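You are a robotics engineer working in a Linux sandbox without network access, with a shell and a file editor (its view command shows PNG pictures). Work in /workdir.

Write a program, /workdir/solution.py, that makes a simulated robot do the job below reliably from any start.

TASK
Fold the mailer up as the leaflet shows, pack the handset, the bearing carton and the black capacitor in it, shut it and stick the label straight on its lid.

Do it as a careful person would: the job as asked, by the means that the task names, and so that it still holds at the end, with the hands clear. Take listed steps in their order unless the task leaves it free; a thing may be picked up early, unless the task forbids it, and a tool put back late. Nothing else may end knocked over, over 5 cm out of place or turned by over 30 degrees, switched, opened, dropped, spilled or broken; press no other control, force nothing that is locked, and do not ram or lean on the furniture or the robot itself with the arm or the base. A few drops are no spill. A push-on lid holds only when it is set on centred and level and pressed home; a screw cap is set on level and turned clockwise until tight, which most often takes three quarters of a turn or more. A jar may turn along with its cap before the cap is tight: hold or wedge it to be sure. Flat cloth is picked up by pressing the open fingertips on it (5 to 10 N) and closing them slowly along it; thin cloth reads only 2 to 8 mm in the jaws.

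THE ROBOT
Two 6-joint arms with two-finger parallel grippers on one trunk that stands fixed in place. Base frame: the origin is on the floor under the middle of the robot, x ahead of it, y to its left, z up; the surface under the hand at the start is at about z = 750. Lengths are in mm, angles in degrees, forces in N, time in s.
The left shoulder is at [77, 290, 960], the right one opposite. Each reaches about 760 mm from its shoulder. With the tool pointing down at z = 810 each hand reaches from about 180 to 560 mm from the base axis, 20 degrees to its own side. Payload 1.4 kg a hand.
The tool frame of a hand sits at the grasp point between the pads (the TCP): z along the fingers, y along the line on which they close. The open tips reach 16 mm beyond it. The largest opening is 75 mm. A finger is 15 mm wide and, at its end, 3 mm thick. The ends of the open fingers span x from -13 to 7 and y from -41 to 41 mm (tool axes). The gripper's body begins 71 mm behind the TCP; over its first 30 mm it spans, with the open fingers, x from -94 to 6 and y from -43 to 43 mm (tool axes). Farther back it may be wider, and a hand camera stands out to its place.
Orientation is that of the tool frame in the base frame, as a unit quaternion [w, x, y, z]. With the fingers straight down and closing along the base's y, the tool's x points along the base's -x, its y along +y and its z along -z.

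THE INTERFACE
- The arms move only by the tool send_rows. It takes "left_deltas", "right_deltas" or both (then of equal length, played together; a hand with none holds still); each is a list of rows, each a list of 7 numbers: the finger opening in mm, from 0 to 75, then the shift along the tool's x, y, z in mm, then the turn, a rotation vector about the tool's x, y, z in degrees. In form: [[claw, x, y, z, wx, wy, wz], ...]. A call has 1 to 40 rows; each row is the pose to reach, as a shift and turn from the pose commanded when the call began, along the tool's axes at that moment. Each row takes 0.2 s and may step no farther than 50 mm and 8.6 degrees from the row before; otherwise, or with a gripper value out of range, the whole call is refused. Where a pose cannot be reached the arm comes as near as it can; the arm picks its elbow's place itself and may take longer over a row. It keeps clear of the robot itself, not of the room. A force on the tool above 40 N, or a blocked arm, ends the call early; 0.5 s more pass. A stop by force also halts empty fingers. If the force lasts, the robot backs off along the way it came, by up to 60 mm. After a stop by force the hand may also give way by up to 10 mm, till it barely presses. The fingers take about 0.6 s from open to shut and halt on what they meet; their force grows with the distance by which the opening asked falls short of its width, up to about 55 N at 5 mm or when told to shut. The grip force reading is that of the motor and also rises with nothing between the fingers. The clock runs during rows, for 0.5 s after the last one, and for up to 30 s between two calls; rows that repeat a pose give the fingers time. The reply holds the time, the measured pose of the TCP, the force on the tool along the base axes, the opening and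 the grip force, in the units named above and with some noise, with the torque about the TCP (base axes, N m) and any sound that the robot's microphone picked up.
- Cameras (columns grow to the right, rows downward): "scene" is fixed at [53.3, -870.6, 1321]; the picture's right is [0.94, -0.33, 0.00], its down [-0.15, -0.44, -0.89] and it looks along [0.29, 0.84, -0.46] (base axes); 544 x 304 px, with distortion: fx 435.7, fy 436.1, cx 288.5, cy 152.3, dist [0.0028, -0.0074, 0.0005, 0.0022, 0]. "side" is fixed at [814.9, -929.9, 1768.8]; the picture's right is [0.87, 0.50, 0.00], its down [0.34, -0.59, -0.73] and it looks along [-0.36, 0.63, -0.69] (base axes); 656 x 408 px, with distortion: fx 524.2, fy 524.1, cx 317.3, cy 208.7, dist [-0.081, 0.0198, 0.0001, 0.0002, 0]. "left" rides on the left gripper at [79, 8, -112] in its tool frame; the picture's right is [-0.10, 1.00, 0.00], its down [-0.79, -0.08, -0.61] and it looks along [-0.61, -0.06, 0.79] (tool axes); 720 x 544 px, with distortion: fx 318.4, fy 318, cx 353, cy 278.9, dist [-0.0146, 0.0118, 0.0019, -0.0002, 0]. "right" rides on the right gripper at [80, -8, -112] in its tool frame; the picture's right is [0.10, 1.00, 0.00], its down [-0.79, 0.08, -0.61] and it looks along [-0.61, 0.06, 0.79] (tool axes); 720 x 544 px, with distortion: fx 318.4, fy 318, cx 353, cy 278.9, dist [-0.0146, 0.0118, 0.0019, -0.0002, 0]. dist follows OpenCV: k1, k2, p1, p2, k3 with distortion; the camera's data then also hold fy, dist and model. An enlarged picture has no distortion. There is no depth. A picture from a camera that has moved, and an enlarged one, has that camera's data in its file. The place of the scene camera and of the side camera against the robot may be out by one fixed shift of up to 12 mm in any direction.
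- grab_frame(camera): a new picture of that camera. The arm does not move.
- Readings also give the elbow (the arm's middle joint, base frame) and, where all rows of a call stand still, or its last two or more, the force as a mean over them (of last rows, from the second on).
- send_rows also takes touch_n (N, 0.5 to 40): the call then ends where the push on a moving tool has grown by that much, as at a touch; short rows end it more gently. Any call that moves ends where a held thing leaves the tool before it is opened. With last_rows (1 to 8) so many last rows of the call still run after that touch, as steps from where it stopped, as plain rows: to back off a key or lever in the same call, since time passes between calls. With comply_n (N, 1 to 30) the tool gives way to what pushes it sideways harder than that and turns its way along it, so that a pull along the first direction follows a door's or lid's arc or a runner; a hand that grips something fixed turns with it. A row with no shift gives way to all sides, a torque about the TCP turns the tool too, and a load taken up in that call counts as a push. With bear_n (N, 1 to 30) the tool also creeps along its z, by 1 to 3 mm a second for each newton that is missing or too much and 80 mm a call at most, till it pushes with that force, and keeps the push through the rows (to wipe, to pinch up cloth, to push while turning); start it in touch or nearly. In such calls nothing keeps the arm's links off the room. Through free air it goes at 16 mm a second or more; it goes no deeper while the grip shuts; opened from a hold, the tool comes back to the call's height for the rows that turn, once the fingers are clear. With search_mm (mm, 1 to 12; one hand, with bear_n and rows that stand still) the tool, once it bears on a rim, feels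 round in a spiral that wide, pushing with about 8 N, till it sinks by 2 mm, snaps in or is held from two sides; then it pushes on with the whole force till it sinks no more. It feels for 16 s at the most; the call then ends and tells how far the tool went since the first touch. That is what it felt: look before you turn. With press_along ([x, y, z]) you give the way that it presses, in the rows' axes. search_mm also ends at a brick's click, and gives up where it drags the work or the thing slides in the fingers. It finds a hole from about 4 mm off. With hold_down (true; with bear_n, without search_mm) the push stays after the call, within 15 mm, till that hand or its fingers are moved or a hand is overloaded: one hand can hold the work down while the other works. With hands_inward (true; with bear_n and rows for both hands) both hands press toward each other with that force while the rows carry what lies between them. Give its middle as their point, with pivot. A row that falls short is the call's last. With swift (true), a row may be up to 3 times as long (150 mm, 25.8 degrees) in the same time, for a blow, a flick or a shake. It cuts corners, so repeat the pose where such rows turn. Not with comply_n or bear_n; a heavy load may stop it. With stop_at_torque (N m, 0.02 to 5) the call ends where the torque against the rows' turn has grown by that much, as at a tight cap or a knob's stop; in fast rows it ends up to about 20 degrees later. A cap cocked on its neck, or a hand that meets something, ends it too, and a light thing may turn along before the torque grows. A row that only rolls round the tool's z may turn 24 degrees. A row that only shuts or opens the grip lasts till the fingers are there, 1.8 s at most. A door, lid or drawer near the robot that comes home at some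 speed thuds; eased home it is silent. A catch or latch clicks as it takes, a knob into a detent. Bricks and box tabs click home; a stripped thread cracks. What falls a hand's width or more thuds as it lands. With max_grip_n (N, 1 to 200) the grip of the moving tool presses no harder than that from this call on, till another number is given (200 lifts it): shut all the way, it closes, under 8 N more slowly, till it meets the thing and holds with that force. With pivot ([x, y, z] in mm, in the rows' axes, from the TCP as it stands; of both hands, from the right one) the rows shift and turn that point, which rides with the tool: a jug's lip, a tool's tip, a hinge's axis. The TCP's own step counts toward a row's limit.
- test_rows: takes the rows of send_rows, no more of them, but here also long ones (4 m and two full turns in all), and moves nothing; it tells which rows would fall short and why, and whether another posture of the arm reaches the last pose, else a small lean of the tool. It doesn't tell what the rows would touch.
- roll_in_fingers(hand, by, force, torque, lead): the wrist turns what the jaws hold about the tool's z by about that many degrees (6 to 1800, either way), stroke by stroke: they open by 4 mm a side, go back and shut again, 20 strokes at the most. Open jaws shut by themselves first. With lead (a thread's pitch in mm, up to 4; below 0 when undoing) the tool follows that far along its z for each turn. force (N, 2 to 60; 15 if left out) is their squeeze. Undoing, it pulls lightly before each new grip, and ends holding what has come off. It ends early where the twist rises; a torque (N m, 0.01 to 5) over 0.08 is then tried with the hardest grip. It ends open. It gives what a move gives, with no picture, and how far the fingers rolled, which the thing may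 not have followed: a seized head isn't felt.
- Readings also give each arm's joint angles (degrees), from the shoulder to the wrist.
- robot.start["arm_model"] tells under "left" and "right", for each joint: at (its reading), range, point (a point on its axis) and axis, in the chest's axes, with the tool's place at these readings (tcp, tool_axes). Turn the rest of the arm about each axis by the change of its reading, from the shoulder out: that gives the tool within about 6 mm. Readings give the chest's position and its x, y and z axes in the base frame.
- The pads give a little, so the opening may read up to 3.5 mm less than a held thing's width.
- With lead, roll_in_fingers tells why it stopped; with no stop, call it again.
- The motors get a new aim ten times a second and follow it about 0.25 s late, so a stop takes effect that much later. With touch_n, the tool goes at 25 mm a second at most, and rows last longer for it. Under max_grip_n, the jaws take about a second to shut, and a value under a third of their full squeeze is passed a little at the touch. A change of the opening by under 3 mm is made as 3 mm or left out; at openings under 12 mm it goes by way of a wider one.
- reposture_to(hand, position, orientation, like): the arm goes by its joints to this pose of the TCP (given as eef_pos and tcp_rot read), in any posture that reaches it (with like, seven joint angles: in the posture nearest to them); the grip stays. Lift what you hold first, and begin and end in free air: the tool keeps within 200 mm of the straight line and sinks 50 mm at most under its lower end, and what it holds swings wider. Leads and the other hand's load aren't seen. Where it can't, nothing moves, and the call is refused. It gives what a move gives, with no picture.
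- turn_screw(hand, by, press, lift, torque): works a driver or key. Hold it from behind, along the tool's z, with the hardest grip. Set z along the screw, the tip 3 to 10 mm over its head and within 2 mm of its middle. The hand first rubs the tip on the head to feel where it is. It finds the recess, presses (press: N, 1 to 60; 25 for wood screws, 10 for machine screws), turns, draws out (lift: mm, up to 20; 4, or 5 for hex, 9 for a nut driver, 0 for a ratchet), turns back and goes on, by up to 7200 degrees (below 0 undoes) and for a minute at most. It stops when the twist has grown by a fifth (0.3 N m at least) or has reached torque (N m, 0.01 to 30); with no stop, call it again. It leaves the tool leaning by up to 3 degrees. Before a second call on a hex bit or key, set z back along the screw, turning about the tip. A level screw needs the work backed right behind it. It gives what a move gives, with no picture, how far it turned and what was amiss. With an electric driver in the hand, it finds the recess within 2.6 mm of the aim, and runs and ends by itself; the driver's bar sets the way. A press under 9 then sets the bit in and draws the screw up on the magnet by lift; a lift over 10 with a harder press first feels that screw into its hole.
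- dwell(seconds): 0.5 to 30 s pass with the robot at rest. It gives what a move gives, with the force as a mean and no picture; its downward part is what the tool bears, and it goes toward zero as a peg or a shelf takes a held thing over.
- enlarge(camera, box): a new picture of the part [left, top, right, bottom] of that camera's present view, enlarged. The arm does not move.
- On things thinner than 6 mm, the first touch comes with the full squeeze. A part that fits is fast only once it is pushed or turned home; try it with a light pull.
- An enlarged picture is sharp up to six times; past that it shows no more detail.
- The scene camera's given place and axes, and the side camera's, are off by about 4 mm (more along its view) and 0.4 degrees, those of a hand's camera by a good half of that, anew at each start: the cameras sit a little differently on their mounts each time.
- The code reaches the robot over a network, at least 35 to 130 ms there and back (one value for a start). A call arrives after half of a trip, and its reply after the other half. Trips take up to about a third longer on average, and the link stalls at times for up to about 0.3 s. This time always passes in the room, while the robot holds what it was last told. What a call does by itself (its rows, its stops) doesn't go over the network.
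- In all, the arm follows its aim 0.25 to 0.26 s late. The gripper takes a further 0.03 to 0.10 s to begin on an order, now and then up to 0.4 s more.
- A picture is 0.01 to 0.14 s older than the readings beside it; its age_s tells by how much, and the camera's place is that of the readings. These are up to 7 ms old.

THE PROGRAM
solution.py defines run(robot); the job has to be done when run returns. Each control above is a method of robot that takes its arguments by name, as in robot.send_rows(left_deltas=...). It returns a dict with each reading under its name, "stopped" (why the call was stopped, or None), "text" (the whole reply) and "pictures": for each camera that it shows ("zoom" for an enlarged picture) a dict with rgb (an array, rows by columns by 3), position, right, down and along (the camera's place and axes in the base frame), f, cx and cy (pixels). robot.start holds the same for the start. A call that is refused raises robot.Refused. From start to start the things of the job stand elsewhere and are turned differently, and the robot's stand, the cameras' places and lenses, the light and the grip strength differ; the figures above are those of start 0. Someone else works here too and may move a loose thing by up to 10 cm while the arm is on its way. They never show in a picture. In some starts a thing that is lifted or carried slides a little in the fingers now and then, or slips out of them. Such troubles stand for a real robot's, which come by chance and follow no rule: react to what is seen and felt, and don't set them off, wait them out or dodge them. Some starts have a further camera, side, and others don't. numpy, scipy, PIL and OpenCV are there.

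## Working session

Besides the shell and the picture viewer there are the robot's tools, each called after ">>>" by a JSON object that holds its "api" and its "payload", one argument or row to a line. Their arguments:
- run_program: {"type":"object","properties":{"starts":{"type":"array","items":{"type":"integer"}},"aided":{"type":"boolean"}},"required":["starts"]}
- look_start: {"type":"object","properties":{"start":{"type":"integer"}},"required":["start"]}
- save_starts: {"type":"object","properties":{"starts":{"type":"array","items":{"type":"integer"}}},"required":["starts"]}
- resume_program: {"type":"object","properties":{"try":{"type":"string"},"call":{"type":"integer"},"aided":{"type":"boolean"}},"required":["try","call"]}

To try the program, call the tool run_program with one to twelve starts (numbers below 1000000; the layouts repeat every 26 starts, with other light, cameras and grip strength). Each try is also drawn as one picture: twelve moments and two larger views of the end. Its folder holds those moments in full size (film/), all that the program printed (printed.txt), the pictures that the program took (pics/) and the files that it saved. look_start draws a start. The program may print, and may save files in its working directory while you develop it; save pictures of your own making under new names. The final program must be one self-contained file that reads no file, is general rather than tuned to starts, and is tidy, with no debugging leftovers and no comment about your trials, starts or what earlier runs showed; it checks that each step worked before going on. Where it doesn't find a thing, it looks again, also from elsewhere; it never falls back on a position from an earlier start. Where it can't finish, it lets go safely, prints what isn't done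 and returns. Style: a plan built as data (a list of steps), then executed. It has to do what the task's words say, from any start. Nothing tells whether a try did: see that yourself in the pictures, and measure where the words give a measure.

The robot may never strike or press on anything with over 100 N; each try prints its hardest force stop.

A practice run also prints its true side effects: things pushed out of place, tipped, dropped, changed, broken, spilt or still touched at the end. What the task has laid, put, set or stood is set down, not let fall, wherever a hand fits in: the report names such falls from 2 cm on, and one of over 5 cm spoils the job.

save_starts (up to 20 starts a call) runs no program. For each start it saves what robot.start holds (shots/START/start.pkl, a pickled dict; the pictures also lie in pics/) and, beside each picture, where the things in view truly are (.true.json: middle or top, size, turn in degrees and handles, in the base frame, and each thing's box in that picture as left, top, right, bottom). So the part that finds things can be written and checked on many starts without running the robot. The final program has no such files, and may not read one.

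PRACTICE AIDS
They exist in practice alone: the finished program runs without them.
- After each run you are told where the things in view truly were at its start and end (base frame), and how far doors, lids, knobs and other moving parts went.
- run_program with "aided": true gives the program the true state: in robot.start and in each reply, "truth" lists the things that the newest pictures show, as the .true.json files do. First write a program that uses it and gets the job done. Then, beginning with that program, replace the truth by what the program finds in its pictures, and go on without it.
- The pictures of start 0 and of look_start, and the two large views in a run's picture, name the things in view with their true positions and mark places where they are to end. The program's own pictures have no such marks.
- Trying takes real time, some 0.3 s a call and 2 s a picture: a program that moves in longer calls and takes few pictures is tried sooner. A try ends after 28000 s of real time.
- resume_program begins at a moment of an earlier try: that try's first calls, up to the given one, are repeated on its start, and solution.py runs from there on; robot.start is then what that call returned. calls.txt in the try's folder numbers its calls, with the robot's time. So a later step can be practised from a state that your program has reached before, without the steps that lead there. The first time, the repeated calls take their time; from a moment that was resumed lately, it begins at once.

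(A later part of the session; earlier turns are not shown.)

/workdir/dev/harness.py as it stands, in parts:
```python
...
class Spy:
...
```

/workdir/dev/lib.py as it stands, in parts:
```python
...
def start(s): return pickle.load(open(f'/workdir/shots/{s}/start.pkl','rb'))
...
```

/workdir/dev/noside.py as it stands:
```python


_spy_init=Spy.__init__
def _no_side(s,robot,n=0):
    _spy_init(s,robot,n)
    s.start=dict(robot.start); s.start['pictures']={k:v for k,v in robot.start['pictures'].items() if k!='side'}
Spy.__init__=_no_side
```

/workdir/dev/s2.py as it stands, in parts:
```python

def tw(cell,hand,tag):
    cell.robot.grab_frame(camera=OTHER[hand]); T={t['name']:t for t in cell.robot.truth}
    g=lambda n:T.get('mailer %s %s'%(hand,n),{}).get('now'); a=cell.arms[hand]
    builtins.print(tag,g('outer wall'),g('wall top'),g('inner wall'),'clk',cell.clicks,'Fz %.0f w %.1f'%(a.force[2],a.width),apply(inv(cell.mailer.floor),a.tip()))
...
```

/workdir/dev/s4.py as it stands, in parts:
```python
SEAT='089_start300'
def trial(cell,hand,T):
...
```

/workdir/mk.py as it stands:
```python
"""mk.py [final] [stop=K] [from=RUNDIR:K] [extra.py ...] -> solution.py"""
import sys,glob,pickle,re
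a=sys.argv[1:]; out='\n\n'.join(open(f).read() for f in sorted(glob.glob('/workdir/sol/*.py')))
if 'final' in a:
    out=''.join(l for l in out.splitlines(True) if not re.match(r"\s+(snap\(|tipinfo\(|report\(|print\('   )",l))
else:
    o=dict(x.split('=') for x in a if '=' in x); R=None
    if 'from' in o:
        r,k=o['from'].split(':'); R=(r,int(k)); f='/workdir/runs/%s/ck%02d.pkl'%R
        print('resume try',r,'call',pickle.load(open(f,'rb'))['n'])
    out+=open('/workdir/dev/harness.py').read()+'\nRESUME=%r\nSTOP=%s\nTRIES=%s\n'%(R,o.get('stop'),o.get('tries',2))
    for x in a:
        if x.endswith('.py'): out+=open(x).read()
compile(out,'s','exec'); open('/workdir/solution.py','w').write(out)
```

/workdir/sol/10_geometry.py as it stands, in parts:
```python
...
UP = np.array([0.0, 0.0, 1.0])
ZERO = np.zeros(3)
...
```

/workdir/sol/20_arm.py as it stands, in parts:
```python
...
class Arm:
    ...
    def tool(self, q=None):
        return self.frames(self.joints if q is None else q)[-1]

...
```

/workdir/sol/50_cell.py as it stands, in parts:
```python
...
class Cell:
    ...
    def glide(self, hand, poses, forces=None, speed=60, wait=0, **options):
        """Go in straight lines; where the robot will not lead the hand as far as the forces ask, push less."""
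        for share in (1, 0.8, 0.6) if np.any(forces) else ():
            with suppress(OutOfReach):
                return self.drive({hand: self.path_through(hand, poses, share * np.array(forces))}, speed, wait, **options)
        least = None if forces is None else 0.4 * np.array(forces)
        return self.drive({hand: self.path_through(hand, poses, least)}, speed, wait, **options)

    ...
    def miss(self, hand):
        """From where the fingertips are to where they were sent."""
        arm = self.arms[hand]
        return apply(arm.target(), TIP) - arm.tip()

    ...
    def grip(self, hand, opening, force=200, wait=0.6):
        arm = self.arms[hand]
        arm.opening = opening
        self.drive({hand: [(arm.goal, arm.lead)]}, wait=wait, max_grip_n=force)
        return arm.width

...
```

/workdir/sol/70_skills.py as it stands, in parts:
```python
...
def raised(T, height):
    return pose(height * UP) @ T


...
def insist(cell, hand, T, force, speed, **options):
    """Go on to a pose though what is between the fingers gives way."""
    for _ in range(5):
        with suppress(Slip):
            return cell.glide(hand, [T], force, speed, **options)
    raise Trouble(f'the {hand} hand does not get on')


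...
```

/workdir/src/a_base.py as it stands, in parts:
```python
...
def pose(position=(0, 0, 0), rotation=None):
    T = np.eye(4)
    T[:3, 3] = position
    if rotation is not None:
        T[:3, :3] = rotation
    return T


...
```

```bash
cd /workdir; cat sol/50_cell.py
```

```text
# ---------------------------------------------------------------------------- moving and looking

STAND = corners((-50, 172), (-430, 430), (812, 858))
SHELF = block_cloud((120, 172), (-430, 430), (812, 858), 16)    # the stand's front
MAST = np.array([30.0, 0.0])
SIGHT = unit((-0.35, 0, 0.94))      # the hand camera's clear line of sight, in the tool frame
FLAT_ON_BOARD = (8, 8, 0.3, 0.2, 0.2, 3)
HELD_DOWN = (4, 4, 0.5, 0.5, 0.5, 2.5)
RANDOM = np.random.default_rng(0)
HELD_UP = 18                        # fingertips that fall so far short have met something unforeseen


class Cell:
    """The robot, and what it knows of the things before it."""

    def __init__(self, robot):
        self.robot = robot
        self.arms = {hand: Arm(hand) for hand in HANDS}
        self.mailer = None
        self.items = {}
        self.label = None
        self.label_grip = None          # how the right hand holds the label, while it does
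        self.labelled = False
        self.edge = None
        self.end = 400.0                # the board reaches at least this far to the left
        self.unseen = block_cloud((200, 700), (-600, 500), (LABEL_Z, LABEL_Z), 25)
        self.fixed = {name: picture for name, picture in robot.start['pictures'].items() if name not in HANDS}
        self.corrections = {}
        self.clicks = 0
        self.working = 'left'           # the hand that moved last
        self.note(robot.start)
        for hand, arm in self.arms.items():
            arm.command, arm.goal = read_pose(robot.start, hand), arm.joints
            arm.mount = inv(arm.command) @ camera_pose(robot.start['pictures'][hand])

    def note(self, reply):
        self.clicks += str(reply.get('heard')).count('click')
        for hand, arm in self.arms.items():
            if hand + '_eef_pos' in reply:
                arm.joints = inverse(hand, read_pose(reply, hand))
                arm.width = reply[hand + '_gripper_width']
                arm.force = np.array(reply[hand + '_ft_force'])
        return reply

    # -- room

    def obstacles(self, hand, mailer=None, without=()):
        """Points on everything that this hand must keep clear of."""
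        clouds = [(mailer or self.mailer).cloud(without), self.unseen]
        if 'other hand' not in without:
            clouds.append(self.arms[OTHER[hand]].cloud())
        for name, T in self.items.items():
            if name not in without:
                length, width, height = ITEMS[name][0]
                clouds.append(apply(T, block_cloud((-length / 2, length / 2), (-width / 2, width / 2), (0, height), 9)))
        if self.label is not None:
            clouds.append(apply(self.label, block_cloud(*FEEDER, 12)))
            if 'label' not in without:
                clouds.append(apply(self.label, block_cloud((-50, 50), (-50, 50), (0, 0), 10)))
        return np.vstack(clouds)

    def room(self, hand, q, points, opening=None, touching=False):
        """How far a hand is from the points, the board, the walls and the robot's stand, up to 30 mm.

        A hand that is to touch something is granted the more, the nearer to its fingertips.
        """
        arm = self.arms[hand]
        frames, shape = arm.frames(q), arm.shape(opening)
        reach = (arm.opening if opening is None else opening) / 2

        def grant(local):
            away = np.linalg.norm(np.c_[local[:, 0] - TIP[0], abs(local[:, 1]) - reach, local[:, 2] - TIP[2]], axis=1)
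            return (14 - 0.3 * away).clip(0, None) if touching else 0

        vertices = apply(frames[-1], shape.vertices)
        spheres = link_spheres(frames)
        heights = vertices[:, 2] - BOARD_Z
        rooms = [shape.clearance(frames[-1], points, grant), link_clearance(spheres, points),
                 (heights + grant(shape.vertices) * (heights > -0.5) - 14 * touching * (heights <= -0.5)).min(),
                 self.end + WALL_GAP - max(vertices[:, 1].max(), spheres[:, 1].max() + 40)]
        if vertices[:, 0].min() < 215:
            rooms += [shape.clearance(frames[-1], SHELF), shape.clearance(forward(hand, q), SHELF),
                      np.linalg.norm(vertices[:, :2] - MAST, axis=1).min() - 70,
                      np.linalg.norm(spheres[:, :2] - MAST, axis=1).min() - 110]
        if self.edge is not None:
            rooms.append((self.edge + BOARD_DEPTH + 0.4 * (vertices[:, 2] - BOARD_Z) - vertices[:, 0]).min())
        return min(rooms)

    def cost(self, hand, T, points, opening, force, other):
        """What speaks against a working pose: little room, little reach, and a command near the other arm's."""
        arm = self.arms[hand]
        q = arm.readings_for(T)
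        margin = joint_margin(q)
        room = self.room(hand, q, points, opening, touching=True) if margin > 3 else -np.inf
        if room < -3:
            return np.inf
        sent = link_frames(hand, q + arm.lead_for(T, force) if force.any() else q)
        between = min(arm.shape(opening).clearance(sent[-1], other), link_clearance(link_spheres(sent), other))
        lacks = np.clip([16 - room, 5 - room, 14 - margin, 26 - between], 0, None)
        return lacks ** 2 @ (1 / 6, 3, 1 / 10, 1 / 16) + SIGN[hand] * T[1, 2]

    def refusal(self, hand, poses, forces):
        """The number of the first of these poses that the robot would not go to, or None."""
        arm = self.arms[hand]
        try:
            way = np.array([arm.goal, *self.route(hand, arm.readings_for(poses[0]), self.arms[OTHER[hand]].cloud(), tries=120)])
        except Trouble:
            return 0
        path = [*np.array([np.interp(np.linspace(0, len(way) - 1, 21), range(len(way)), joint) for joint in way.T]).T[1:],
                *(arm.readings_for(T) + arm.lead_for(T, force) for T, force in zip(poses, forces))]
        rows = np.array([arm.row_to(forward(hand, within_range(q)), 0) for q in path])
        for before, vector in zip(rows[:, 4:], rows[1:, 4:]):
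            if before @ vector < -90 ** 2:
                vector -= 360 * unit(vector)
        short = re.search(r'row (\d+): the arm would meet', self.robot.test_rows(**{hand + '_deltas': rows.tolist()})['text'])
        return short and max(0, int(short[1]) - 21)

    def choose(self, hand, options, place, scenes, opening=0, change=None, penalties=0.0, forces=None, steady=2):
        """The tool poses, one for each scene of obstacles, that leave most room and reach.

        place(option, k) gives an option's pose in scene k, or None. The same option serves throughout,
        unless change gives the costs of going from one to another after the steady first ones. With the
        forces that the fingertips will push with, the robot is asked whether it can do so beside the other arm.
        """
        costs = np.array(np.broadcast_to(penalties, (len(scenes), len(options))), float)
        other = NOTHING if forces is None else self.arms[OTHER[hand]].sent_cloud()
        pushes = np.broadcast_to(ZERO if forces is None else forces, (len(scenes), 3))
        poses = {}
        for _ in range(25):
            total, choices = np.zeros(len(options)), []
            for k, (points, jaws) in enumerate(zip(scenes, np.broadcast_to(opening, len(scenes)))):
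                if change is None or k < steady:
                    choices.append(range(len(options)))
                else:
                    ways = total[:, None] + change
                    choices.append(ways.argmin(0))
                    total = ways.min(0)
                for i in np.flatnonzero(np.isfinite(total + costs[k])):
                    if (k, i) not in poses:
                        T = poses[k, i] = place(options[i], k)
                        costs[k, i] += np.inf if T is None else self.cost(hand, T, points, jaws, pushes[k], other)
                total += costs[k]
            if not np.isfinite(total.min()):
                break
            picks = [total.argmin()]
            for choice in choices[:0:-1]:
                picks.insert(0, choice[picks[0]])
            chosen = [poses[pick] for pick in enumerate(picks)]
            refused = None if forces is None else self.refusal(hand, chosen, pushes)
            if refused is None:
                return chosen
            for (k, i), T in poses.items():
                if k == refused and T is not None and np.linalg.norm(apply(T, WRIST) - apply(chosen[k], WRIST)) < 30:
                    costs[k, i] = np.inf
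        raise Trouble(f'the {hand} hand has no room for its work')

    def route(self, hand, goal, points, wanted=12, tries=700):
        """A path of joint readings from where the arm was sent last to a goal, round the obstacles.

        From the little room that there may be at either end, it must widen at a rate.
        """
        arm = self.arms[hand]
        start = arm.goal
        room = lambda q: self.room(hand, q, points)
        ends = [(apply(arm.tool(q), TIP), min(wanted, room(q) - 1)) for q in (start, goal)]

        def free(a, b, rate):
            count = int(max(abs(b - a) * (1, 1, 0.8, 0.6, 0.4, 0.25)) / 1.2) + 1
            for k in sorted(range(1, count + 1), key=lambda k: -(k & -k)):
                q = a + (b - a) * k / count
                tip = apply(arm.tool(q), TIP)
                if room(q) < min([wanted] + [least + rate * np.linalg.norm(tip - end) for end, least in ends]):
                    return False
            return True

        if free(start, goal, 0.1):
            return [goal]
        trees = [[[start]], [[goal]]]
        for attempt in range(tries):
            grown, facing = trees[attempt % 2], trees[1 - attempt % 2]
            branch = grown[RANDOM.integers(len(grown)) if attempt > 20 else 0]
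            rate, spread, stride = max(0.025, 15 / (150 + attempt)), min(4 + attempt / 10, 12), RANDOM.uniform(0.2, 1)
            T = arm.tool(branch[-1])
            outward = unit(UP - T[:3, 2] + (0, 0.4 * SIGN[hand], 0))
            shift = stride * (outward * RANDOM.uniform(20, 150) + RANDOM.normal(0, 4 * spread, 3))
            q = arm.readings_for(pose(shift) @ T @ pose(rotation=turn(stride * RANDOM.normal(0, spread, 3))))
            if joint_margin(q) > 3 and free(branch[-1], q, rate):
                grown.append(branch + [q])
                for far in sorted(facing, key=lambda path: len(path) * 20 + abs(path[-1] - q).sum())[:3]:
                    if free(q, far[-1], rate):
                        path = grown[-1] + far[::-1]
                        return (path[::-1] if attempt % 2 else path)[1:]
        raise Trouble(f'the {hand} hand finds no way to {np.round(arm.tool(goal)[:3, 3])}')

    # -- motion

    def commands_for(self, hand, path, speed):
        """The poses to command along a path of (joint readings, lead), and the time at each."""
        arm = self.arms[hand]
        poses = [arm.command]
        for point in path:
            length, angle = gap(forward(hand, arm.goal), forward(hand, point[0]))
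            for q, lead in np.linspace((arm.goal, arm.lead), point, int(max(length / 12, angle / 3)) + 2)[1:]:
                arm.heading = np.where(abs(q - arm.goal) > 0.05, np.sign(q - arm.goal), arm.heading)
                arm.goal, arm.lead = q, lead
                poses.append(forward(hand, within_range(q + lead + 0.7 * FRICTION * arm.heading)))
        gaps = np.array([gap(a, b) for a, b in zip(poses, poses[1:])])
        return poses, np.r_[0, np.cumsum(np.maximum(gaps[:, 0] / speed, gaps[:, 1] / min(speed / 2, 40)) + 1e-6)]

    def drive(self, paths, speed=60, wait=0, opening=None, **options):
        """Send hands together along paths of joint readings, at a speed in mm/s; the jaws go evenly to an opening."""
        self.working = next(iter(paths))
        before = {hand: (arm.lead, arm.opening) for hand, arm in self.arms.items()}
        commands = {hand: self.commands_for(hand, path, speed) for hand, path in paths.items()}
        strides = np.ones(int(np.ceil(max(clock[-1] for _, clock in commands.values()) / 0.2)) + (speed > 80))
        strides[[0, -1]] = 0.5 if speed > 80 else 1
        progress = np.r_[np.cumsum(strides) / strides.sum(), np.ones(round(wait / 0.2))]
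        rows, jaws, count = {}, {}, len(progress)
        for hand, (poses, clock) in commands.items():
            places = np.interp(progress * clock[-1], clock, np.arange(len(poses)))
            rows[hand] = [blend(poses[k], poses[k + 1], p - k) for p in places for k in [min(int(p), len(poses) - 2)]]
            arm = self.arms[hand]
            jaws[hand] = np.interp(progress, (0, 1), (arm.opening, arm.opening if opening is None else opening))
            arm.opening = jaws[hand][-1]
        first = 0
        while first < count:
            last = min([count, first + 40] + [k for hand, poses in rows.items() for k in range(first, count)
                                              if gap(self.arms[hand].command, poses[k])[1] > 165])
            deltas = {hand + '_deltas': list(map(self.arms[hand].row_to, poses[first:last], jaws[hand][first:last]))
                      for hand, poses in rows.items()}
            verdict = self.robot.test_rows(**deltas)['text']
            if 'every row' not in verdict:
                for hand in rows:
                    arm = self.arms[hand]
                    arm.lead, arm.opening = before[hand]
                    arm.goal = inverse(hand, arm.command) - arm.lead
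                raise OutOfReach(verdict[:300])
            reply = self.note(self.robot.send_rows(**deltas, **options))
            for hand, poses in rows.items():
                self.arms[hand].command = poses[last - 1]
                self.arms[hand].adrift |= f'{hand} hand out of reach' in reply['text']
            first = last
            if reply['stopped']:
                for hand, arm in self.arms.items():
                    arm.command, arm.goal, arm.lead = read_pose(reply, hand), arm.joints, np.zeros(6)
                raise (Slip if 'held thing' in reply['stopped'] else Trouble)(reply['stopped'])
        return reply

    def path_through(self, hand, poses, forces=None):
        """Straight lines through true poses; the command leads by what makes the fingertips push with the forces."""
        arm = self.arms[hand]
        path, last, lead = [], arm.target(), arm.lead
        for k, T in enumerate(poses):
            before = lead
            if forces is not None:
                lead = arm.lead_for(T, np.broadcast_to(forces, (len(poses), 3))[k])
            length, angle = gap(last, T)
            shares = np.linspace(0, 1, int(max(length / 15, angle / 5)) + 2)[1:]
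            path += [(arm.readings_for(blend(last, T, share)), before + share * (lead - before)) for share in shares]
            last = T
        return path

    def glide(self, hand, poses, forces=None, speed=60, wait=0, **options):
        """Go in straight lines; where the robot will not lead the hand as far as the forces ask, push less."""
        for share in (1, 0.8, 0.6) if np.any(forces) else ():
            with suppress(OutOfReach):
                return self.drive({hand: self.path_through(hand, poses, share * np.array(forces))}, speed, wait, **options)
        least = None if forces is None else 0.4 * np.array(forces)
        return self.drive({hand: self.path_through(hand, poses, least)}, speed, wait, **options)

    def wait(self, seconds):
        self.note(self.robot.dwell(seconds=seconds))

    def miss(self, hand):
        """From where the fingertips are to where they were sent."""
        arm = self.arms[hand]
        return apply(arm.target(), TIP) - arm.tip()

    def settle(self, hand, within=1.0, tries=2):
        """Command beyond the goal by what the soft joints fall short."""
        arm = self.arms[hand]
        for _ in range(tries):
            miss = np.linalg.norm(self.miss(hand))
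            if miss < within:
                break
            if miss > HELD_UP:
                raise Trouble(f'the {hand} hand is held up by something')
            self.drive({hand: [(arm.goal, arm.lead + arm.goal - arm.joints)]})

    def push_force(self, hand, direction):
        """The force along a direction that it takes to make up what the fingertips fall short."""
        torques = joint_torques(hand, self.arms[hand].goal, direction)
        return self.miss(hand) @ direction / (1000 * (torques ** 2 / STIFFNESS).sum())

    def grip(self, hand, opening, force=200, wait=0.6):
        arm = self.arms[hand]
        arm.opening = opening
        self.drive({hand: [(arm.goal, arm.lead)]}, wait=wait, max_grip_n=force)
        return arm.width

    def travel(self, hand, T, opening=None, speed=200, without=()):
        """Go through free air to a pose; the fingers take their opening on the way."""
        arm = self.arms[hand]
        final = arm.opening if opening is None else opening
        widest = max(arm.opening, final)
        for wanted in (12, 20, 28):
            try:
                arm.opening = widest
                path = self.route(hand, arm.readings_for(T), self.obstacles(hand, without=without), wanted)
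                arm.opening = final
                self.drive({hand: [(q, np.zeros(6)) for q in path]}, speed)
                break
            except OutOfReach:
                if wanted == 28:
                    raise
        if arm.adrift:
            arm.command, arm.adrift = forward(hand, arm.joints + FRICTION * arm.heading), False
            self.drive({hand: [(arm.goal, arm.lead)]})

    def touches(self, hand, within=14):
        tip = apply(self.arms[hand].target(), TIP)
        return np.linalg.norm(self.mailer.cloud() - tip, axis=1).min() < within

    def pinches(self, hand):
        return self.arms[hand].opening == 0 and self.arms[hand].width > 0.6

    def approach(self, hand, T, opening=None, **options):
        """Go up to the mailer and, unless the other hand holds it, make sure that it is still there."""
        self.travel(hand, T, opening, **options)
        if not self.touches(OTHER[hand]):
            believed = self.mailer
            self.look([hand], floor_doubt=(10, 10, 0.3, 0.2, 0.2, 4))
            if np.greater(gap(believed.floor, self.mailer.floor), (9, 5)).any():
                raise Trouble('the mailer has moved')
            self.mailer = believed

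    # -- sight

    def view(self, camera):
        """A new picture with the robot left out of it; a fixed camera is enlarged on the mailer."""
        if camera in HANDS:
            picture = self.note(self.robot.grab_frame(camera=camera))['pictures'][camera]
            strain = abs(self.arms[camera].lead).max()      # a hand that presses is bent more than its readings tell
            view = View(picture, self.arms[camera].camera(), (1 + 0.4 * strain, 0.2 + 0.1 * strain))
        else:
            whole = View(self.fixed[camera])
            pixels = whole.project(self.mailer.cloud())
            half = whole.size * min(0.5, ((np.ptp(pixels, axis=0) / 2 + 22) / whole.size).max())
            middle = ((pixels.min(0) + pixels.max(0)) / 2).clip(half, whole.size - half)
            box = [float(v) for v in (*(middle - half), *(middle + half))]
            picture = self.note(self.robot.enlarge(camera=camera, box=box))['pictures']['zoom']
            view = View(picture, self.corrections.get(camera, np.eye(4)) @ camera_pose(picture), (1.0, 0.08))
            view.hide([STAND] if self.label is None else [STAND, apply(self.label, corners(*FEEDER))])
        for hand, arm in self.arms.items():
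            frames = arm.frames(arm.joints)
            view.hide([apply(frames[-1], part) for part in arm.shape(arm.width).parts])
            if hand != camera:
                joints = [F[:3, 3] for F in frames[:5]] + [link_spheres(frames)[0]]
                ball = corners((-36, 36), (-36, 36), (-36, 36))
                view.hide([np.vstack([ball + a, ball + b]) for a, b in zip(joints[1:], joints[2:])])
        return view

    def vantage(self, hand, target, distance=260, heading=None, lean=20, mailer=None, beside=NOTHING):
        """The nearest pose from which a hand's camera looks at a target, leaning about so."""
        arm = self.arms[hand]
        points = np.vstack([self.obstacles(hand, mailer), beside])
        wish = aim(-40 * SIGN[hand] if heading is None else heading, lean, 0)[:, 2]
        options = []
        for h, l, s in product(range(-180, 180, 30), (0, 15, 30, 45, 60), range(-180, 180, 30)):
            R = aim(h, l, s)
            off = np.degrees(np.arccos(min(1, R @ SIGHT @ wish)))
            if off < 35 and (l or not h):
                for far in (distance, distance + 50):
                    q = arm.readings_for(at(target - far * R @ SIGHT, R, arm.mount[:3, 3]))
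                    options.append((2 * off + 0.4 * (far - distance) + 0.5 * abs(q - arm.goal).max(), q))
        for _, q in sorted(options, key=lambda option: option[0]):
            if joint_margin(q) > 4 and self.room(hand, q, points) > 22:
                return arm.tool(q)
        raise Trouble(f'the {hand} hand cannot look at {np.round(target)}')

    def look(self, cameras, angle_doubt=None, floor_doubt=FLAT_ON_BOARD):
        """Measure the mailer anew; angle_doubt names the creases that may have moved."""
        views = [self.view(camera) for camera in (*cameras, *self.corrections)]
        believed = self.mailer.level() if floor_doubt[2] <= 1 else self.mailer
        mailer, share = track_mailer(views, believed, floor_doubt, angle_doubt or {})
        if share < 0.35:
            raise Trouble('the mailer is not where it should be')
        self.mailer = mailer
```

```bash
cd /workdir; cat sol/70_skills.py sol/90_plan.py sol/30_mailer.py
```

```text
# ---------------------------------------------------------------------------- what a hand can do

FINGER_ENDS = corners((-7.6, 5), (-3, 3), (16,))
PINCH_FORCE = 25
PIN_FORCE = 16
SET_SHARE = 0.59      # so much of a fold stays in the card
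SWEEP_LEANS = (15, 30, 45, 57)
CREASE_STIFFNESS = {'front': 5.6, 'back': 5.6, 'lid': 6.0, 'tuck': 2.8, 'wing': 3.0, 'ear': 0.7}    # N mm per degree


def possible(plan, *args):
    """Whether a way to do something can be planned."""
    with suppress(Trouble):
        return bool(plan(*args))


def first_way(plan, options):
    """The plan for the first of these options that has one."""
    for option in options[:-1]:
        with suppress(Trouble):
            return plan(option)
    return plan(options[-1])


def nearer_first(point):
    return sorted(HANDS, key=lambda hand: -SIGN[hand] * (point[1] + 20))


def leaning(cell, leans, step=30):
    """All ways to hold the tool at these leans, square to the mailer."""
    return [aim(cell.mailer.yaw() + heading, lean, spin) for lean in leans for heading in (range(0, 360, step) if lean else (0,))
            for spin in range(0, 360, step)]


def swivel_costs(rotations, most=35):
    rotations = np.array(rotations)
    apart = np.degrees(np.arccos(((np.einsum('aij,bij->ab', rotations, rotations) - 1) / 2).clip(-1, 1)))
    return np.where(apart <= most, 0.2 * apart, np.inf)


def standing(point, rotation, normal=UP):
    """The pose in which the shut fingertips just touch a surface at a point."""
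    T = at(point, rotation)
    return pose(-normal * ((apply(T, FINGER_ENDS) - point) @ normal).min()) @ T


def backed(T, distance):
    return T @ pose((0, 0, -distance))


def raised(T, height):
    return pose(height * UP) @ T


def swept_by(cell, hand, poses, opening=0):
    """Points on a hand in all of these poses."""
    arm = cell.arms[hand]
    return thinned(np.vstack([arm.cloud(arm.readings_for(T), opening) for T in poses]))


def watch(cell, hand, height=30):
    """Stand back to the hand's own side, its camera on the mailer."""
    target = cell.mailer.point('floor', 10, 30 * SIGN[hand], height)
    cell.travel(hand, cell.vantage(hand, target, 310, heading=cell.mailer.yaw() - 60 * SIGN[hand], lean=36 + height / 5))


def come_down(cell, hand, T, force, height=25, most=5):
    """Set the shut fingertips down at a pose and press with a force."""
    cell.approach(hand, raised(T, height), 0)
    cell.glide(hand, [raised(T, 4)])
    cell.settle(hand, 2, 1)
    cell.glide(hand, [T, T], [ZERO, -force * UP], 40, wait=0.2)
    if cell.miss(hand)[2] > most + 0.3 * force:
        raise Trouble(f'the {hand} hand finds nothing to press on')


def lift_off(cell, hand, height=25):
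    T = cell.arms[hand].target()
    cell.glide(hand, [T, raised(T, height)], ZERO, 70)


def pin_pose(cell, hand, points, states=(), leans=(0, 15, 30, 42), toward=UP, without=(), beside=NOTHING):
    """How to press on one of these points, clear of the states to come; the wrist would lie toward a direction."""
    later = thinned(np.vstack([beside] + [cell.obstacles(hand, state, without) for state in (cell.mailer, *states)]))
    options = list(product(points, leaning(cell, leans, 15)))
    place = lambda option, k: raised(standing(*option), 25 * k)
    penalties = np.array([20 * (1 - unit(R @ WRIST) @ unit(toward)) for _, R in options])
    penalties += np.repeat(range(len(points)), len(options) // len(points))
    return cell.choose(hand, options, place, [later, cell.obstacles(hand, without=without)], penalties=penalties,
                       forces=None if 'other hand' in without else ZERO)[0]


def pinch_poses(cell, hand, panel, spot, states, headings, bends=None, flips=(1, -1), opening=0, without=(), through=()):
    """How to hold a panel by its faces at a spot in each state; the jaws may turn it to any of the bends.

    With an opening, two poses come first: before and around the panel as it is now.
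    through names further panels that lie between the fingers.
    """
    options = list(product(headings, flips, bends or [cell.mailer.angles[panel]]))
    grips = [pose((*spot, 0), rz(heading) @ [[0, 0, 1], [flip, 0, 0], [0, flip, 0]]) for heading, flip, _ in options]
    first = 2 * (opening > 0)
    states = [states[0]] * first + list(states)
    scenes = [cell.obstacles(hand, state, without + (panel, *through) * (k >= first)) for k, state in enumerate(states)]
    place = lambda i, k: backed(states[k].folded({panel: options[i][2]}).poses[panel] @ grips[i], 45 * (k < first - 1))
    change = [[0.2 * abs(a[2] - b[2]) if a[:2] == b[:2] and abs(a[2] - b[2]) < 21 else np.inf for a in options] for b in options]
    return cell.choose(hand, range(len(options)), place, scenes, [opening] * first + [5] * (len(states) - first),
                       np.array(change), np.array([abs(bend - cell.mailer.angles[panel]) / 20 for _, _, bend in options]))


def squeeze(cell, hand, force=PINCH_FORCE):
    cell.grip(hand, 0, force, 1.2)
    if not cell.pinches(hand):
        raise Trouble(f'the {hand} fingers miss the card')


def pinch(cell, hand, grip, opening=30):
    cell.approach(hand, backed(grip, 45), opening)
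    cell.glide(hand, [grip])
    cell.settle(hand, 2, 1)
    squeeze(cell, hand)


def holding(cell, hand, panel, measured=False):
    """Gives, for a state of the mailer, the pose of the hand that holds this panel."""
    arm = cell.arms[hand]
    grip = inv(cell.mailer.poses[panel]) @ (arm.tool() if measured else arm.target())
    return lambda state: state.poses[panel] @ grip


def let_go(cell, hand, opening=30, distance=45):
    cell.grip(hand, opening)
    cell.glide(hand, [backed(cell.arms[hand].target(), distance)], ZERO, 90)


def push_through(cell, hand, poses, forces, speed=60, most=10):
    """Follow poses against the expected forces; what the fingertips fall short of one adds to the push."""
    extra = 0.0
    for k, (T, force) in enumerate(zip(poses, forces)):
        way, last = unit(force), k == len(poses) - 1
        for _ in range(2 + last):
            cell.glide(hand, [T], force + extra * way, speed)
            extra = np.clip(extra + 0.9 * cell.push_force(hand, way), -np.linalg.norm(force), most)
            if abs(cell.miss(hand) @ way) < (2 if last else 6):
                break
        if np.linalg.norm(cell.miss(hand)) > HELD_UP:
            raise Trouble(f'the {hand} hand is held up by something')


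def insist(cell, hand, T, force, speed, **options):
    """Go on to a pose though what is between the fingers gives way."""
    for _ in range(5):
        with suppress(Slip):
            return cell.glide(hand, [T], force, speed, **options)
    raise Trouble(f'the {hand} hand does not get on')


def sprung_back(angle):
    """Where a crease comes to rest after it was held at an angle."""
    return max(0.0, min(SET_SHARE * angle, angle - 24))


def overfold(angle):
    return angle / SET_SHARE


@lru_cache(maxsize=None)
def finger_cloud():
    """Points along the edges of the shut fingers."""
    edges = [(x, s * thick, 16 - height) for height, width, thick in FINGER for x in (5, 5 - width) for s in (1, -1)]
    return np.vstack([spaced(a, b, 4) for a, b in zip(edges, edges[4:])])


def behind(mailer, panel, spot, rotation):
    """The shut fingers, their tips under a spot, just touching a panel's outer face; the tips' gap; the lever of the touch."""
    frame, (_, point, axis, outline) = mailer.poses[panel], PANELS[panel]
    T = at(mailer.point(panel, *spot), rotation)
    fingers = apply(inv(frame) @ T, finger_cloud())
    fingers = fingers[inside(outline, fingers)]
    depth = fingers[:, 2].max()
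    touch = fingers[fingers[:, 2] > depth - 1].mean(0) * (1, 1, 0)
    return pose(-(depth + CARD / 2) * frame[:3, 2]) @ T, depth, np.linalg.norm(np.cross(touch - point, axis))


def sweep_poses(cell, hand, panel, spot, states, forces, rotations=None, ending=None, beside=NOTHING):
    """How to come in behind a panel and push it through the states, at one spot or at one for each.

    Two poses of approach come first.
    """
    rotations = rotations or leaning(cell, SWEEP_LEANS)
    spots = np.broadcast_to(spot, (len(states), 2))[[0, 0, *range(len(states))]]
    states = [states[0], states[0], *states]
    scenes = [np.vstack([cell.obstacles(hand, state, (panel,) * (k > 1)), beside]) for k, state in enumerate(states)]
    touches = [[behind(state, panel, spot, R) for R in rotations] for state, spot in zip(states[2:], spots[2:])]
    touches = touches[:1] * 2 + touches
    depths, levers = np.array([[touch[1:] for touch in row] for row in touches]).transpose(2, 0, 1)

    def place(i, k):
        T = touches[k][i][0]
        height = lambda T: apply(T, FINGER_ENDS)[:, 2].min() - BOARD_Z
        if k > 1:
            return T if height(T) > 4 else None
        T = pose(-8 * states[k].poses[panel][:3, 2]) @ T
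        return backed(raised(T, max(0, 3 - height(T))), 40 * (k == 0))

    wanted = np.array([[0.85 * lever_of(panel, spot)] for spot in spots])
    penalties = np.where(depths < 32, depths / 2 + (wanted - levers).clip(0, None) ** 2 / 8, np.inf)
    if ending is not None:
        penalties[-1] += swivel_costs([ending, *rotations])[0, 1:]
    return cell.choose(hand, range(len(rotations)), place, scenes, change=swivel_costs(rotations), penalties=penalties,
                       forces=[ZERO, ZERO, *forces], steady=3)


def stages(mailer, crease, end, step=20):
    """The states on the way to a crease's angle."""
    return [mailer.folded({crease: angle}) for angle in spaced(mailer.angles[crease], end, step)]


def crease_moment(crease, angle, rest):
    """The moment in N mm that holds a crease at an angle, if it would rest at another."""
    return CREASE_STIFFNESS[crease.split()[-1]] * (angle - max(rest, sprung_back(angle)))


def lever_of(panel, spot):
    _, point, axis, _ = PANELS[panel]
    return np.linalg.norm(np.cross((*spot, 0) - point, axis))


def push_forces(states, panel, spot):
    """The forces with which a fingertip pushes a panel; it lifts as little as its friction allows."""
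    forces = []
    for state in states:
        normal = state.poses[panel][:3, 2]
        way = unit(normal * (1, 1, 0.4 if normal[2] > 0 else 1))
        moment = crease_moment(panel, state.angles[panel], states[0].angles[panel])
        forces.append(way / (way @ normal) * moment / lever_of(panel, spot))
    return np.array(forces)


def sweep(cell, hand, panel, track, end, rest, **manner):
    """Push a panel over to an angle, hold it there and let it spring back to about its rest.

    On the way the fingertips slide along a track of spots on the panel; they return at its last one.
    """
    states = stages(cell.mailer, panel, end)
    angles = [state.angles[panel] for state in states]
    spots = np.array([np.interp(angles, np.linspace(0, end, len(track)), along) for along in zip(*track)]).T
    forces = push_forces(states, panel, spots[-1])
    poses = sweep_poses(cell, hand, panel, spots, states, forces, **manner)
    cell.travel(hand, poses[0], 0)
    cell.glide(hand, poses[1:3])
    push_through(cell, hand, poses[3:], forces[1:], most=2.5 + np.linalg.norm(forces[-1]))
    cell.mailer = states[-1]
    snap(cell, 'pushed', ()); tipinfo(cell, hand)
    cell.wait(4)
    before = states[0].folded({panel: states[0].angles[panel] - 12})
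    back = [pose(state.point(panel, *spots[-1]) - state.point(panel, *there)) @ T
            for T, state, there in zip(poses[1:], [before, *states], [spots[0], *spots]) if state.angles[panel] > rest - 38][::-1]
    cell.glide(hand, back[1:] + [backed(back[-1], 40)], ZERO, 90)
    cell.mailer = cell.mailer.folded({panel: rest})


def fold_over(cell, hand, panel, track, wanted, least, doubts, height=30, **manner):
    """Fold a panel over, harder each time, till it is seen to stay beyond the least angle; the other hand holds the mailer.

    doubts names other creases that may move.
    """
    for more in (0, 6, 12, None):
        if cell.mailer.angles[panel] > least:
            return
        if 'back' in lineage(panel) and cell.mailer.angles['back'] < UPRIGHT - 8:
            raise Trouble('the back wall has sunk')
        if more is not None:
            sweep(cell, hand, panel, track, overfold(wanted) + more, wanted, **manner)
            watch(cell, hand, height)
            cell.look(HANDS, doubts | {panel: 14}, HELD_DOWN)
            report(cell, 'swept')
    raise Trouble(f'the {panel} does not stay folded')
# ---------------------------------------------------------------------------- the plan

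Stage = namedtuple('Stage', 'job done creases steps')      # creases: those that a mishap in this stage may leave anywhere


def bent(*limits):
    """The check that creases, each followed by its least angle, are folded."""
    return lambda cell: all(cell.mailer.angles[crease] > least for crease, least in zip(limits[::2], limits[1::2]))


def side_stage(side, place):
    holder = OTHER[side]
    parts = [f'{side} {part}' for part in ('outer', 'top', 'inner', 'back ear', 'front ear')]
    return Stage(f'fold the {side} ears in and roll the {side} wall over them', lambda cell: rolled_in(cell, side), ['back', *parts],
                 [(hold_box, holder), (shift_box, holder, place), (square_back_wall, side), (fold_back_ear, side),
                  (fold_front_ear, side), (square_back_wall, side), (roll_side, side)])


def packing_stage(name):
    return Stage(f'pack the {name}', lambda cell: packed(cell, name) and not still_to_slide(cell, name), [],
                 [(park, 'right'), (put_in, name), (slide_over, name)])


PLAN = [
    Stage('find the mailer, the items and the label', lambda cell: cell.label is not None, None,
          [(find_mailer,), (calibrate_arms,), (survey,)]),
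    Stage('clear the space', lambda cell: not in_the_way(cell), [], [(clear_space,)]),
    Stage('lift the lid off the board', bent('back', 15), ['front', 'back', 'left wing'],
          [(slide_to_edge,), (clear_space,), (tip_blank,), (take_wing,), (bend_front_wall,), (carry_blank,), (bend_back_wall,)]),
    Stage('fold the back wall up', bent('back', UPRIGHT), ['back', 'lid', 'left wing'], [(retake_wing,), (raise_back_wall,)]),
    Stage('fold the front wall up', bent('front', UPRIGHT), ['front'], [(raise_front_wall,)]),
    side_stage('left', work_place),
    Stage('let the box go', lambda cell: not cell.pinches('right'), [], [(release_box, 'right')]),
    side_stage('right', place_off_feeder),
    Stage('draw the box to where it is packed', lambda cell: off_place(place_of(cell.mailer), packing_place(cell)) < 60, [],
          [(hold_box, 'left'), (shift_box, 'left', packing_place), (release_box, 'left')]),
    *map(packing_stage, PLACES),
    Stage('fold the tuck and the right wing in', bent('tuck', FLAPS['tuck'][2], 'right wing', FLAPS['right wing'][2]),
          ['lid', 'tuck', 'right wing'],
          [(look_at_box,), (hold_lid, 'left', 'left wing'), (fold_flap, 'right', 'tuck'), (fold_flap, 'right', 'right wing'),
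           (release_lid, 'left')]),
    Stage('fold the left wing in', bent('left wing', FLAPS['left wing'][2]), ['lid', 'tuck', 'left wing'],
          [(hold_lid, 'right', 'tuck'), (fold_flap, 'left', 'left wing'), (release_lid, 'right')]),
    Stage('shut the lid', bent('lid', SHUT - 4), ['lid', 'tuck'], [(shut_lid,), (press_lid,)]),
    Stage('peel the label off its feeder', lambda cell: cell.label_grip is not None, [], [(peel_label,)]),
    Stage('stick the label on the lid', lambda cell: cell.labelled, [], [(lay_label,), (stick_label,), (smooth_label,)]),
    Stage('leave the lid shut', bent('lid', SHUT - 4), ['lid'], [(shut_lid,), (press_lid,)]),
]


# ---------------------------------------------------------------------------- carrying it out

ATTEMPTS = 5


def free_hand(cell, hand):
    """Stop pressing, let go and draw back."""
    arm = cell.arms[hand]
    insist(cell, hand, arm.tool(), ZERO, 60)
    if arm.tip()[2] < BOARD_Z + 15:
        with suppress(Trouble):
            insist(cell, hand, raised(arm.target(), 9), ZERO, 40)
    if arm.tip()[2] < BOARD_Z + 100 or cell.touches(hand, 40):
        cell.grip(hand, min(75, arm.width + 14))
        for distance in (70, 35):
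            with suppress(Trouble):
                return insist(cell, hand, backed(arm.target(), distance), ZERO, 60)


def recover(cell, creases):
    """After a mishap: free the hands, the working one first, but for one that holds the label; see how the mailer lies now."""
    hands = [hand for hand in (cell.working, OTHER[cell.working]) if hand == 'left' or cell.label_grip is None]
    for hand in hands:
        free_hand(cell, hand)
    if creases is None:
        return
    cell.mailer = cell.mailer.level()
    for height in (30, 110):
        with suppress(Trouble):
            for hand in hands:
                watch(cell, hand, height)
            cell.look(hands, dict.fromkeys(creases, 22), (30, 30, 0.3, 0.2, 0.2, 12))
            return cell.look(hands, dict.fromkeys(creases, 5))
    raise Trouble('the mailer is not to be seen')


def perform(cell, action, *arguments):
    action(cell, *arguments)


def carry_out(cell, stage):
    """Take a stage's steps and check its result; after a mishap, look again and try anew."""
    for _ in range(ATTEMPTS):
        try:
            for step in stage.steps:
                perform(cell, *step)
            if stage.done(cell):
                return True
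            raise Trouble('the result is not as it should be')
        except (Trouble, cell.robot.Refused) as trouble:
            print(f'Trying to {stage.job}: {trouble}')
        with suppress(Trouble, cell.robot.Refused):
            recover(cell, stage.creases)
            if stage.done(cell):
                return True
    return False


def run(robot):
    cell = Cell(robot)
    for number, stage in enumerate(PLAN):
        if not carry_out(cell, stage):
            print('Not done: ' + '; '.join(later.job for later in PLAN[number:]) + '.')
            break
    else:
        print('The mailer is folded, packed, shut and labelled.')
    for hand, action in product(HANDS, (free_hand, park)):
        with suppress(Trouble, robot.Refused):
            action(cell, hand)
# ---------------------------------------------------------------------------- the mailer's build

BOARD_Z = 762.0
CARD = 1.6
SIDES = {'left': 1, 'right': -1}


def mirrored(points):
    return [(x, -y) for x, y in points[::-1]]


def build_panels():
    """The flat blank, x toward the lid: name -> (parent, point on the crease, fold axis, outline)."""
    notch = [(-118 + 10.5 * np.sin(a), -10.5 * np.cos(a)) for a in np.linspace(0, np.pi, 7)]
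    corner = [(263 + 22 * np.sin(a), 51 + 22 * np.cos(a)) for a in np.linspace(0, np.pi / 2, 5)]
    ear = [(58, 83.3), (58.2, 131), (62.1, 135), (101, 135), (114.8, 110.6), (116.4, 83.3)]
    wing = [(121, 77.5), (121.7, 86.4), (125.6, 96), (131.3, 104.1), (139, 111.8), (152.5, 121.8),
            (166.7, 130.8), (204.8, 130.8), (223.3, 77.5)]
    panels = {
        'floor': (None, (0, 0), (0, 0), [(-56, -86), (-56, 86), (56, 86), (56, -86)]),
        'front': ('floor', (-56, 0), (0, 1), [(-56, 83.3), (-56, -83.3), (-118, -83.3)] + notch + [(-118, 83.3)]),
        'back': ('floor', (56, 0), (0, -1), [(56, -83.3), (56, 83.3), (118, 83.3), (118, -83.3)]),
        'lid': ('back', (118, 0), (0, -1), [(118, -77.5), (118, 77.5), (228.3, 77.5), (228.3, -77.5)]),
        'tuck': ('lid', (228.3, 0), (0, -1), [(228.3, -73), (228.3, 73)] + corner + mirrored(corner)),
    }
    for side, s in SIDES.items():
        for name, parent, crease, outline in (
                ('front ear', 'front', 83.3, [(-x, y) for x, y in ear[::-1]]),
                ('back ear', 'back', 83.3, ear),
                ('outer', 'floor', 86, [(-57, 86), (-57, 147.6), (57, 147.6), (57, 86)]),
                ('top', side + ' outer', 147.8, [(-53.7, 147.8), (-53.7, 152.6), (53.7, 152.6), (53.7, 147.8)]),
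                ('inner', side + ' top', 152.6, [(-53.7, 152.6), (-51, 212.6), (51, 212.6), (53.7, 152.6)]),
                ('wing', 'lid', 77.5, wing)):
            panels[f'{side} {name}'] = (parent, (0, s * crease), (s, 0), outline if s > 0 else mirrored(outline))
    return {name: (parent, np.array([*point, 0.0]), np.array([*axis, 0.0]), np.array(outline, float))
            for name, (parent, point, axis, outline) in panels.items()}


PANELS = build_panels()
OUTLINES = {name: np.c_[panel[3], np.zeros(len(panel[3]))] for name, panel in PANELS.items()}
CREASES = [name for name in PANELS if name != 'floor']


def lineage(name):
    """The creases between the floor and a panel."""
    return [] if name == 'floor' else lineage(PANELS[name][0]) + [name]


@lru_cache(maxsize=None)
def panel_edges(name):
    """Points along a panel's outline and the outward direction at each."""
    outline = PANELS[name][3]
    points, outward = [], []
    for a, b in zip(outline, np.roll(outline, -1, 0)):
        count = int(np.linalg.norm(b - a) / 5)
        if count:
            normal = unit((a[1] - b[1], b[0] - a[0]))
            if inside(outline, ((a + b) / 2 + 0.3 * normal)[None])[0]:
                normal = -normal
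            points += [(*(a + (b - a) * (k + 0.5) / count), 0) for k in range(count)]
            outward += [(*normal, 0)] * count
    return np.array(points), np.array(outward)


@lru_cache(maxsize=None)
def panel_cloud(name):
    outline = PANELS[name][3]
    low, high = outline.min(0), outline.max(0)
    grid = corners(np.arange(low[0] + 6, high[0], 11), np.arange(low[1] + 6, high[1], 11), (0,)).reshape(-1, 3)
    return np.vstack([OUTLINES[name], panel_edges(name)[0], grid[inside(outline, grid)]])


class Mailer:
    """Where the mailer's floor is and how far each crease is folded."""

    def __init__(self, floor, angles=None):
        self.floor = floor
        self.angles = {name: 0.0 for name in CREASES} | (angles or {})
        self.poses = {'floor': floor}
        for name in CREASES:
            parent, point, axis, _ = PANELS[name]
            self.poses[name] = self.poses[parent] @ about(point, turn(axis * self.angles[name]))

    def folded(self, angles):
        return Mailer(self.floor, self.angles | angles)

    def moved(self, motion):
        return Mailer(motion @ self.floor, self.angles)

    def level(self):
        return Mailer(lying(*self.floor[:2, 3], self.yaw()), self.angles)

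    def point(self, panel, x, y, z=0.0):
        """A point given in the coordinates of the flat blank; z is on the inner face."""
        return apply(self.poses[panel], (x, y, z))

    def hinge(self, name):
        _, point, axis, _ = PANELS[name]
        return apply(self.poses[name], point), self.poses[name][:3, :3] @ axis

    def yaw(self):
        return yaw_of(self.floor)

    def cloud(self, without=()):
        clouds = [apply(T, panel_cloud(name)) for name, T in self.poses.items() if name not in without]
        return np.vstack([NOTHING] + clouds)

    def hits(self, eye, points):
        """How far along each sight line, as a share of the way to its point, each panel is met."""
        shares = np.full((len(PANELS), len(points)), np.inf)
        for k, (name, T) in enumerate(self.poses.items()):
            start, ends = apply(inv(T), eye), apply(inv(T), points)
            share = start[2] / (start[2] - ends[:, 2] + 1e-9)
            met = inside(PANELS[name][3], start + share[:, None] * (ends - start)) & (share > 0)
            shares[k, met] = share[met]
        return shares


def lying(x, y, yaw):
    return pose((x, y, BOARD_Z + CARD / 2), rz(yaw))
```

```bash
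cd /workdir; python3 - <<'E'
t=open('dev/solution_dev_093.txt').read()
a=t.index('def tw(cell'); b=t.index("SEAT='089_start300'")
open('dev/s2.py','w').write('\n\n'+t[a:b])
open('dev/noside.py','w').write('''

_init=Spy.__init__
def _noside(s,robot,n=0):
    _init(s,robot,n); s.start=dict(s.start); s.start['pictures']={k:v for k,v in (s.start.get('pictures') or {}).items() if k!='side'}
Spy.__init__=_noside
''')
E
cat dev/s2.py | head -5; python3 mk.py tries=1 dev/noside.py dev/s2.py; ls runs/092_start300 runs/091_start300 runs/088_start300; cat runs/093_start300/printed.txt | tail -5; sync
```

```text
def tw(cell,hand,tag):
    cell.robot.grab_frame(camera=OTHER[hand]); T={t['name']:t for t in cell.robot.truth}
    g=lambda n:T.get('mailer %s %s'%(hand,n),{}).get('now'); a=cell.arms[hand]
runs/088_start300:

runs/091_start300:

runs/092_start300:
  File "solution.py", line 3004, in run
    ck=pickle.load(open('/workdir/runs/%s/seat.pkl'%SEAT,'rb'))
                   ~~~~^^^^^^^^^^^^^^^^^^^^^^^^^^^^^^^^^^^^^^^
FileNotFoundError: [Errno 2] No such file or directory: '/workdir/runs/089_start300/seat.pkl'
```

>>> {"api": "run_program", "payload": {
  "starts": [300],
  "aided": true
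}}

```text
start 300: the program ran to its end; ended at 428 s after 454 calls; force stops 0; side effects: post box front is still touched; post box left side is still touched; post box left inner is still touched; picture: runs/094_start300/film.png
truly, at the start (base frame, mm): mailer middle [437.0, 10.0, 763.0], turned -90.0 degrees; handset middle [478.0, 259.0, 770.0], turned -87.0 degrees; mailer inside top [441.0, 10.0, 764.0], turned -90.0 degrees; bearing carton middle [455.0, 382.0, 770.0], turned 51.0 degrees; black capacitor middle [354.0, 382.0, 771.0], turned 125.0 degrees; label middle [477.0, -310.0, 837.0], turned -90.0 degrees; mailer right front ear middle [352.0, -98.0, 763.0], turned to -0.0 degrees (shut 90.0, open 0.0); mailer front wall middle [350.0, 10.0, 763.0], turned to 0.0 degrees (shut 90.0, open 0.0); mailer left front ear middle [352.0, 118.0, 763.0], turned to -0.0 degrees (shut 90.0, open 0.0); mailer left inner wall middle [437.0, 193.0, 763.0], turned to -0.0 degrees (shut 90.0, open 0.0); mailer left wall top middle [437.0, 160.0, 763.0], turned to -0.0 degrees (shut 90.0, open 0.0); mailer left outer wall middle [437.0, 127.0, 763.0], turned to 0.0 degrees (shut 90.0, open 0.0); mailer right outer wall middle [437.0, -107.0, 763.0], turned to 0.0 degrees (shut 90.0, open 0.0); mailer right wall top middle [437.0, -140.0, 763.0], turned to -0.0 degrees (shut 90.0, open 0.0); mailer right inner wall middle [437.0, -173.0, 763.0], turned to -0.0 degrees (shut 90.0, open 0.0); mailer left back ear middle [522.0, 118.0, 763.0], turned to 0.0 degrees (shut 90.0, open 0.0)
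truly, at the end (base frame, mm): mailer middle [413.0, 4.0, 763.0], turned -90.0 degrees; handset middle [388.0, 299.0, 770.0], turned -59.0 degrees; mailer inside top [417.0, 4.0, 764.0], turned -90.0 degrees; bearing carton middle [455.0, 382.0, 770.0], turned 51.0 degrees; black capacitor middle [354.0, 382.0, 771.0], turned 125.0 degrees; label middle [477.0, -310.0, 837.0], turned -90.0 degrees; mailer left inner wall middle [414.0, 74.0, 795.0], turned to 56.6 degrees (shut 90.0, open 0.0); mailer left outer wall middle [414.0, 89.0, 794.0], turned to 90.4 degrees (shut 90.0, open 0.0); mailer left front ear middle [382.0, 88.0, 793.0], turned to 90.0 degrees (shut 90.0, open 0.0); mailer left wall top middle [414.0, 87.0, 824.0], turned to 103.3 degrees (shut 90.0, open 0.0); mailer front wall middle [356.0, 4.0, 794.0], turned to 88.9 degrees (shut 90.0, open 0.0); mailer left back ear middle [447.0, 87.0, 794.0], turned to 90.0 degrees (shut 90.0, open 0.0); mailer right front ear middle [355.0, -104.0, 792.0], turned to -0.6 degrees (shut 90.0, open 0.0); mailer right outer wall middle [412.0, -113.0, 763.0], turned to 0.7 degrees (shut 90.0, open 0.0); mailer back wall middle [471.0, 3.0, 794.0], turned to 86.1 degrees (shut 90.0, open 0.0); mailer left lid wing middle [469.0, 104.0, 881.0], turned to 1.4 degrees (shut 90.0, open 0.0)
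truly, parts that move: mailer right front ear turns from 90 (shut) to 0 (open) degrees: -0 at the start, -0.8 to 2.5 on the way, -0.6 at the end; mailer front wall turns from 90 (shut) to 0 (open) degrees: 0 at the start, -6.5 to 144.8 on the way, 88.9 at the end; mailer left front ear turns from 90 (shut) to 0 (open) degrees: -0 at the start, -8 to 153.7 on the way, 90 at the end; mailer left inner wall turns from 90 (shut) to 0 (open) degrees: -0 at the start, -0 to 56.6 on the way, 56.6 at the end; mailer left wall top turns from 90 (shut) to 0 (open) degrees: -0 at the start, -0 to 103.5 on the way, 103.3 at the end; mailer left outer wall turns from 90 (shut) to 0 (open) degrees: 0 at the start, -0.4 to 90.4 on the way, 90.4 at the end; mailer right outer wall turns from 90 (shut) to 0 (open) degrees: 0 at the start, 0 to 3.1 on the way, 0.7 at the end; mailer right wall top turns from 90 (shut) to 0 (open) degrees: -0 at the start, -0 to 3.3 on the way, 3.3 at the end
seat at 454
```

```bash
cd /workdir; cat > dev/s5.py <<'E'
SEAT='094_start300'
def trial(cell,hand,T):
    tw(cell,hand,'before')
    for force in (7, 10):
        cell.arms[hand].opening = 0
        insist(cell, hand, T, ZERO, 20, wait=1.2, max_grip_n=15); tw(cell,hand,'shut')
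        T = T @ pose((0, -cell.miss(hand) @ T[:3, 1], 0))
        insist(cell, hand, raised(T, -14), -1.8 * force * UP, 15, wait=0.6, max_grip_n=force); tw(cell,hand,'slid')
        cell.glide(hand, [cell.arms[hand].tool()], ZERO); tw(cell,hand,'eased')
        if cell.clicks >= 2:
            return
        cell.grip(hand, 16); tw(cell,hand,'open')
        cell.glide(hand, [raised(T, 4)])
E
python3 mk.py tries=1 dev/noside.py dev/s2.py dev/s5.py; ls runs/094_start300 | head -3; ls runs/094_start300/seat.pkl; sync
```

```text
calls.txt
ck00.pkl
ck01.pkl
runs/094_start300/seat.pkl
```

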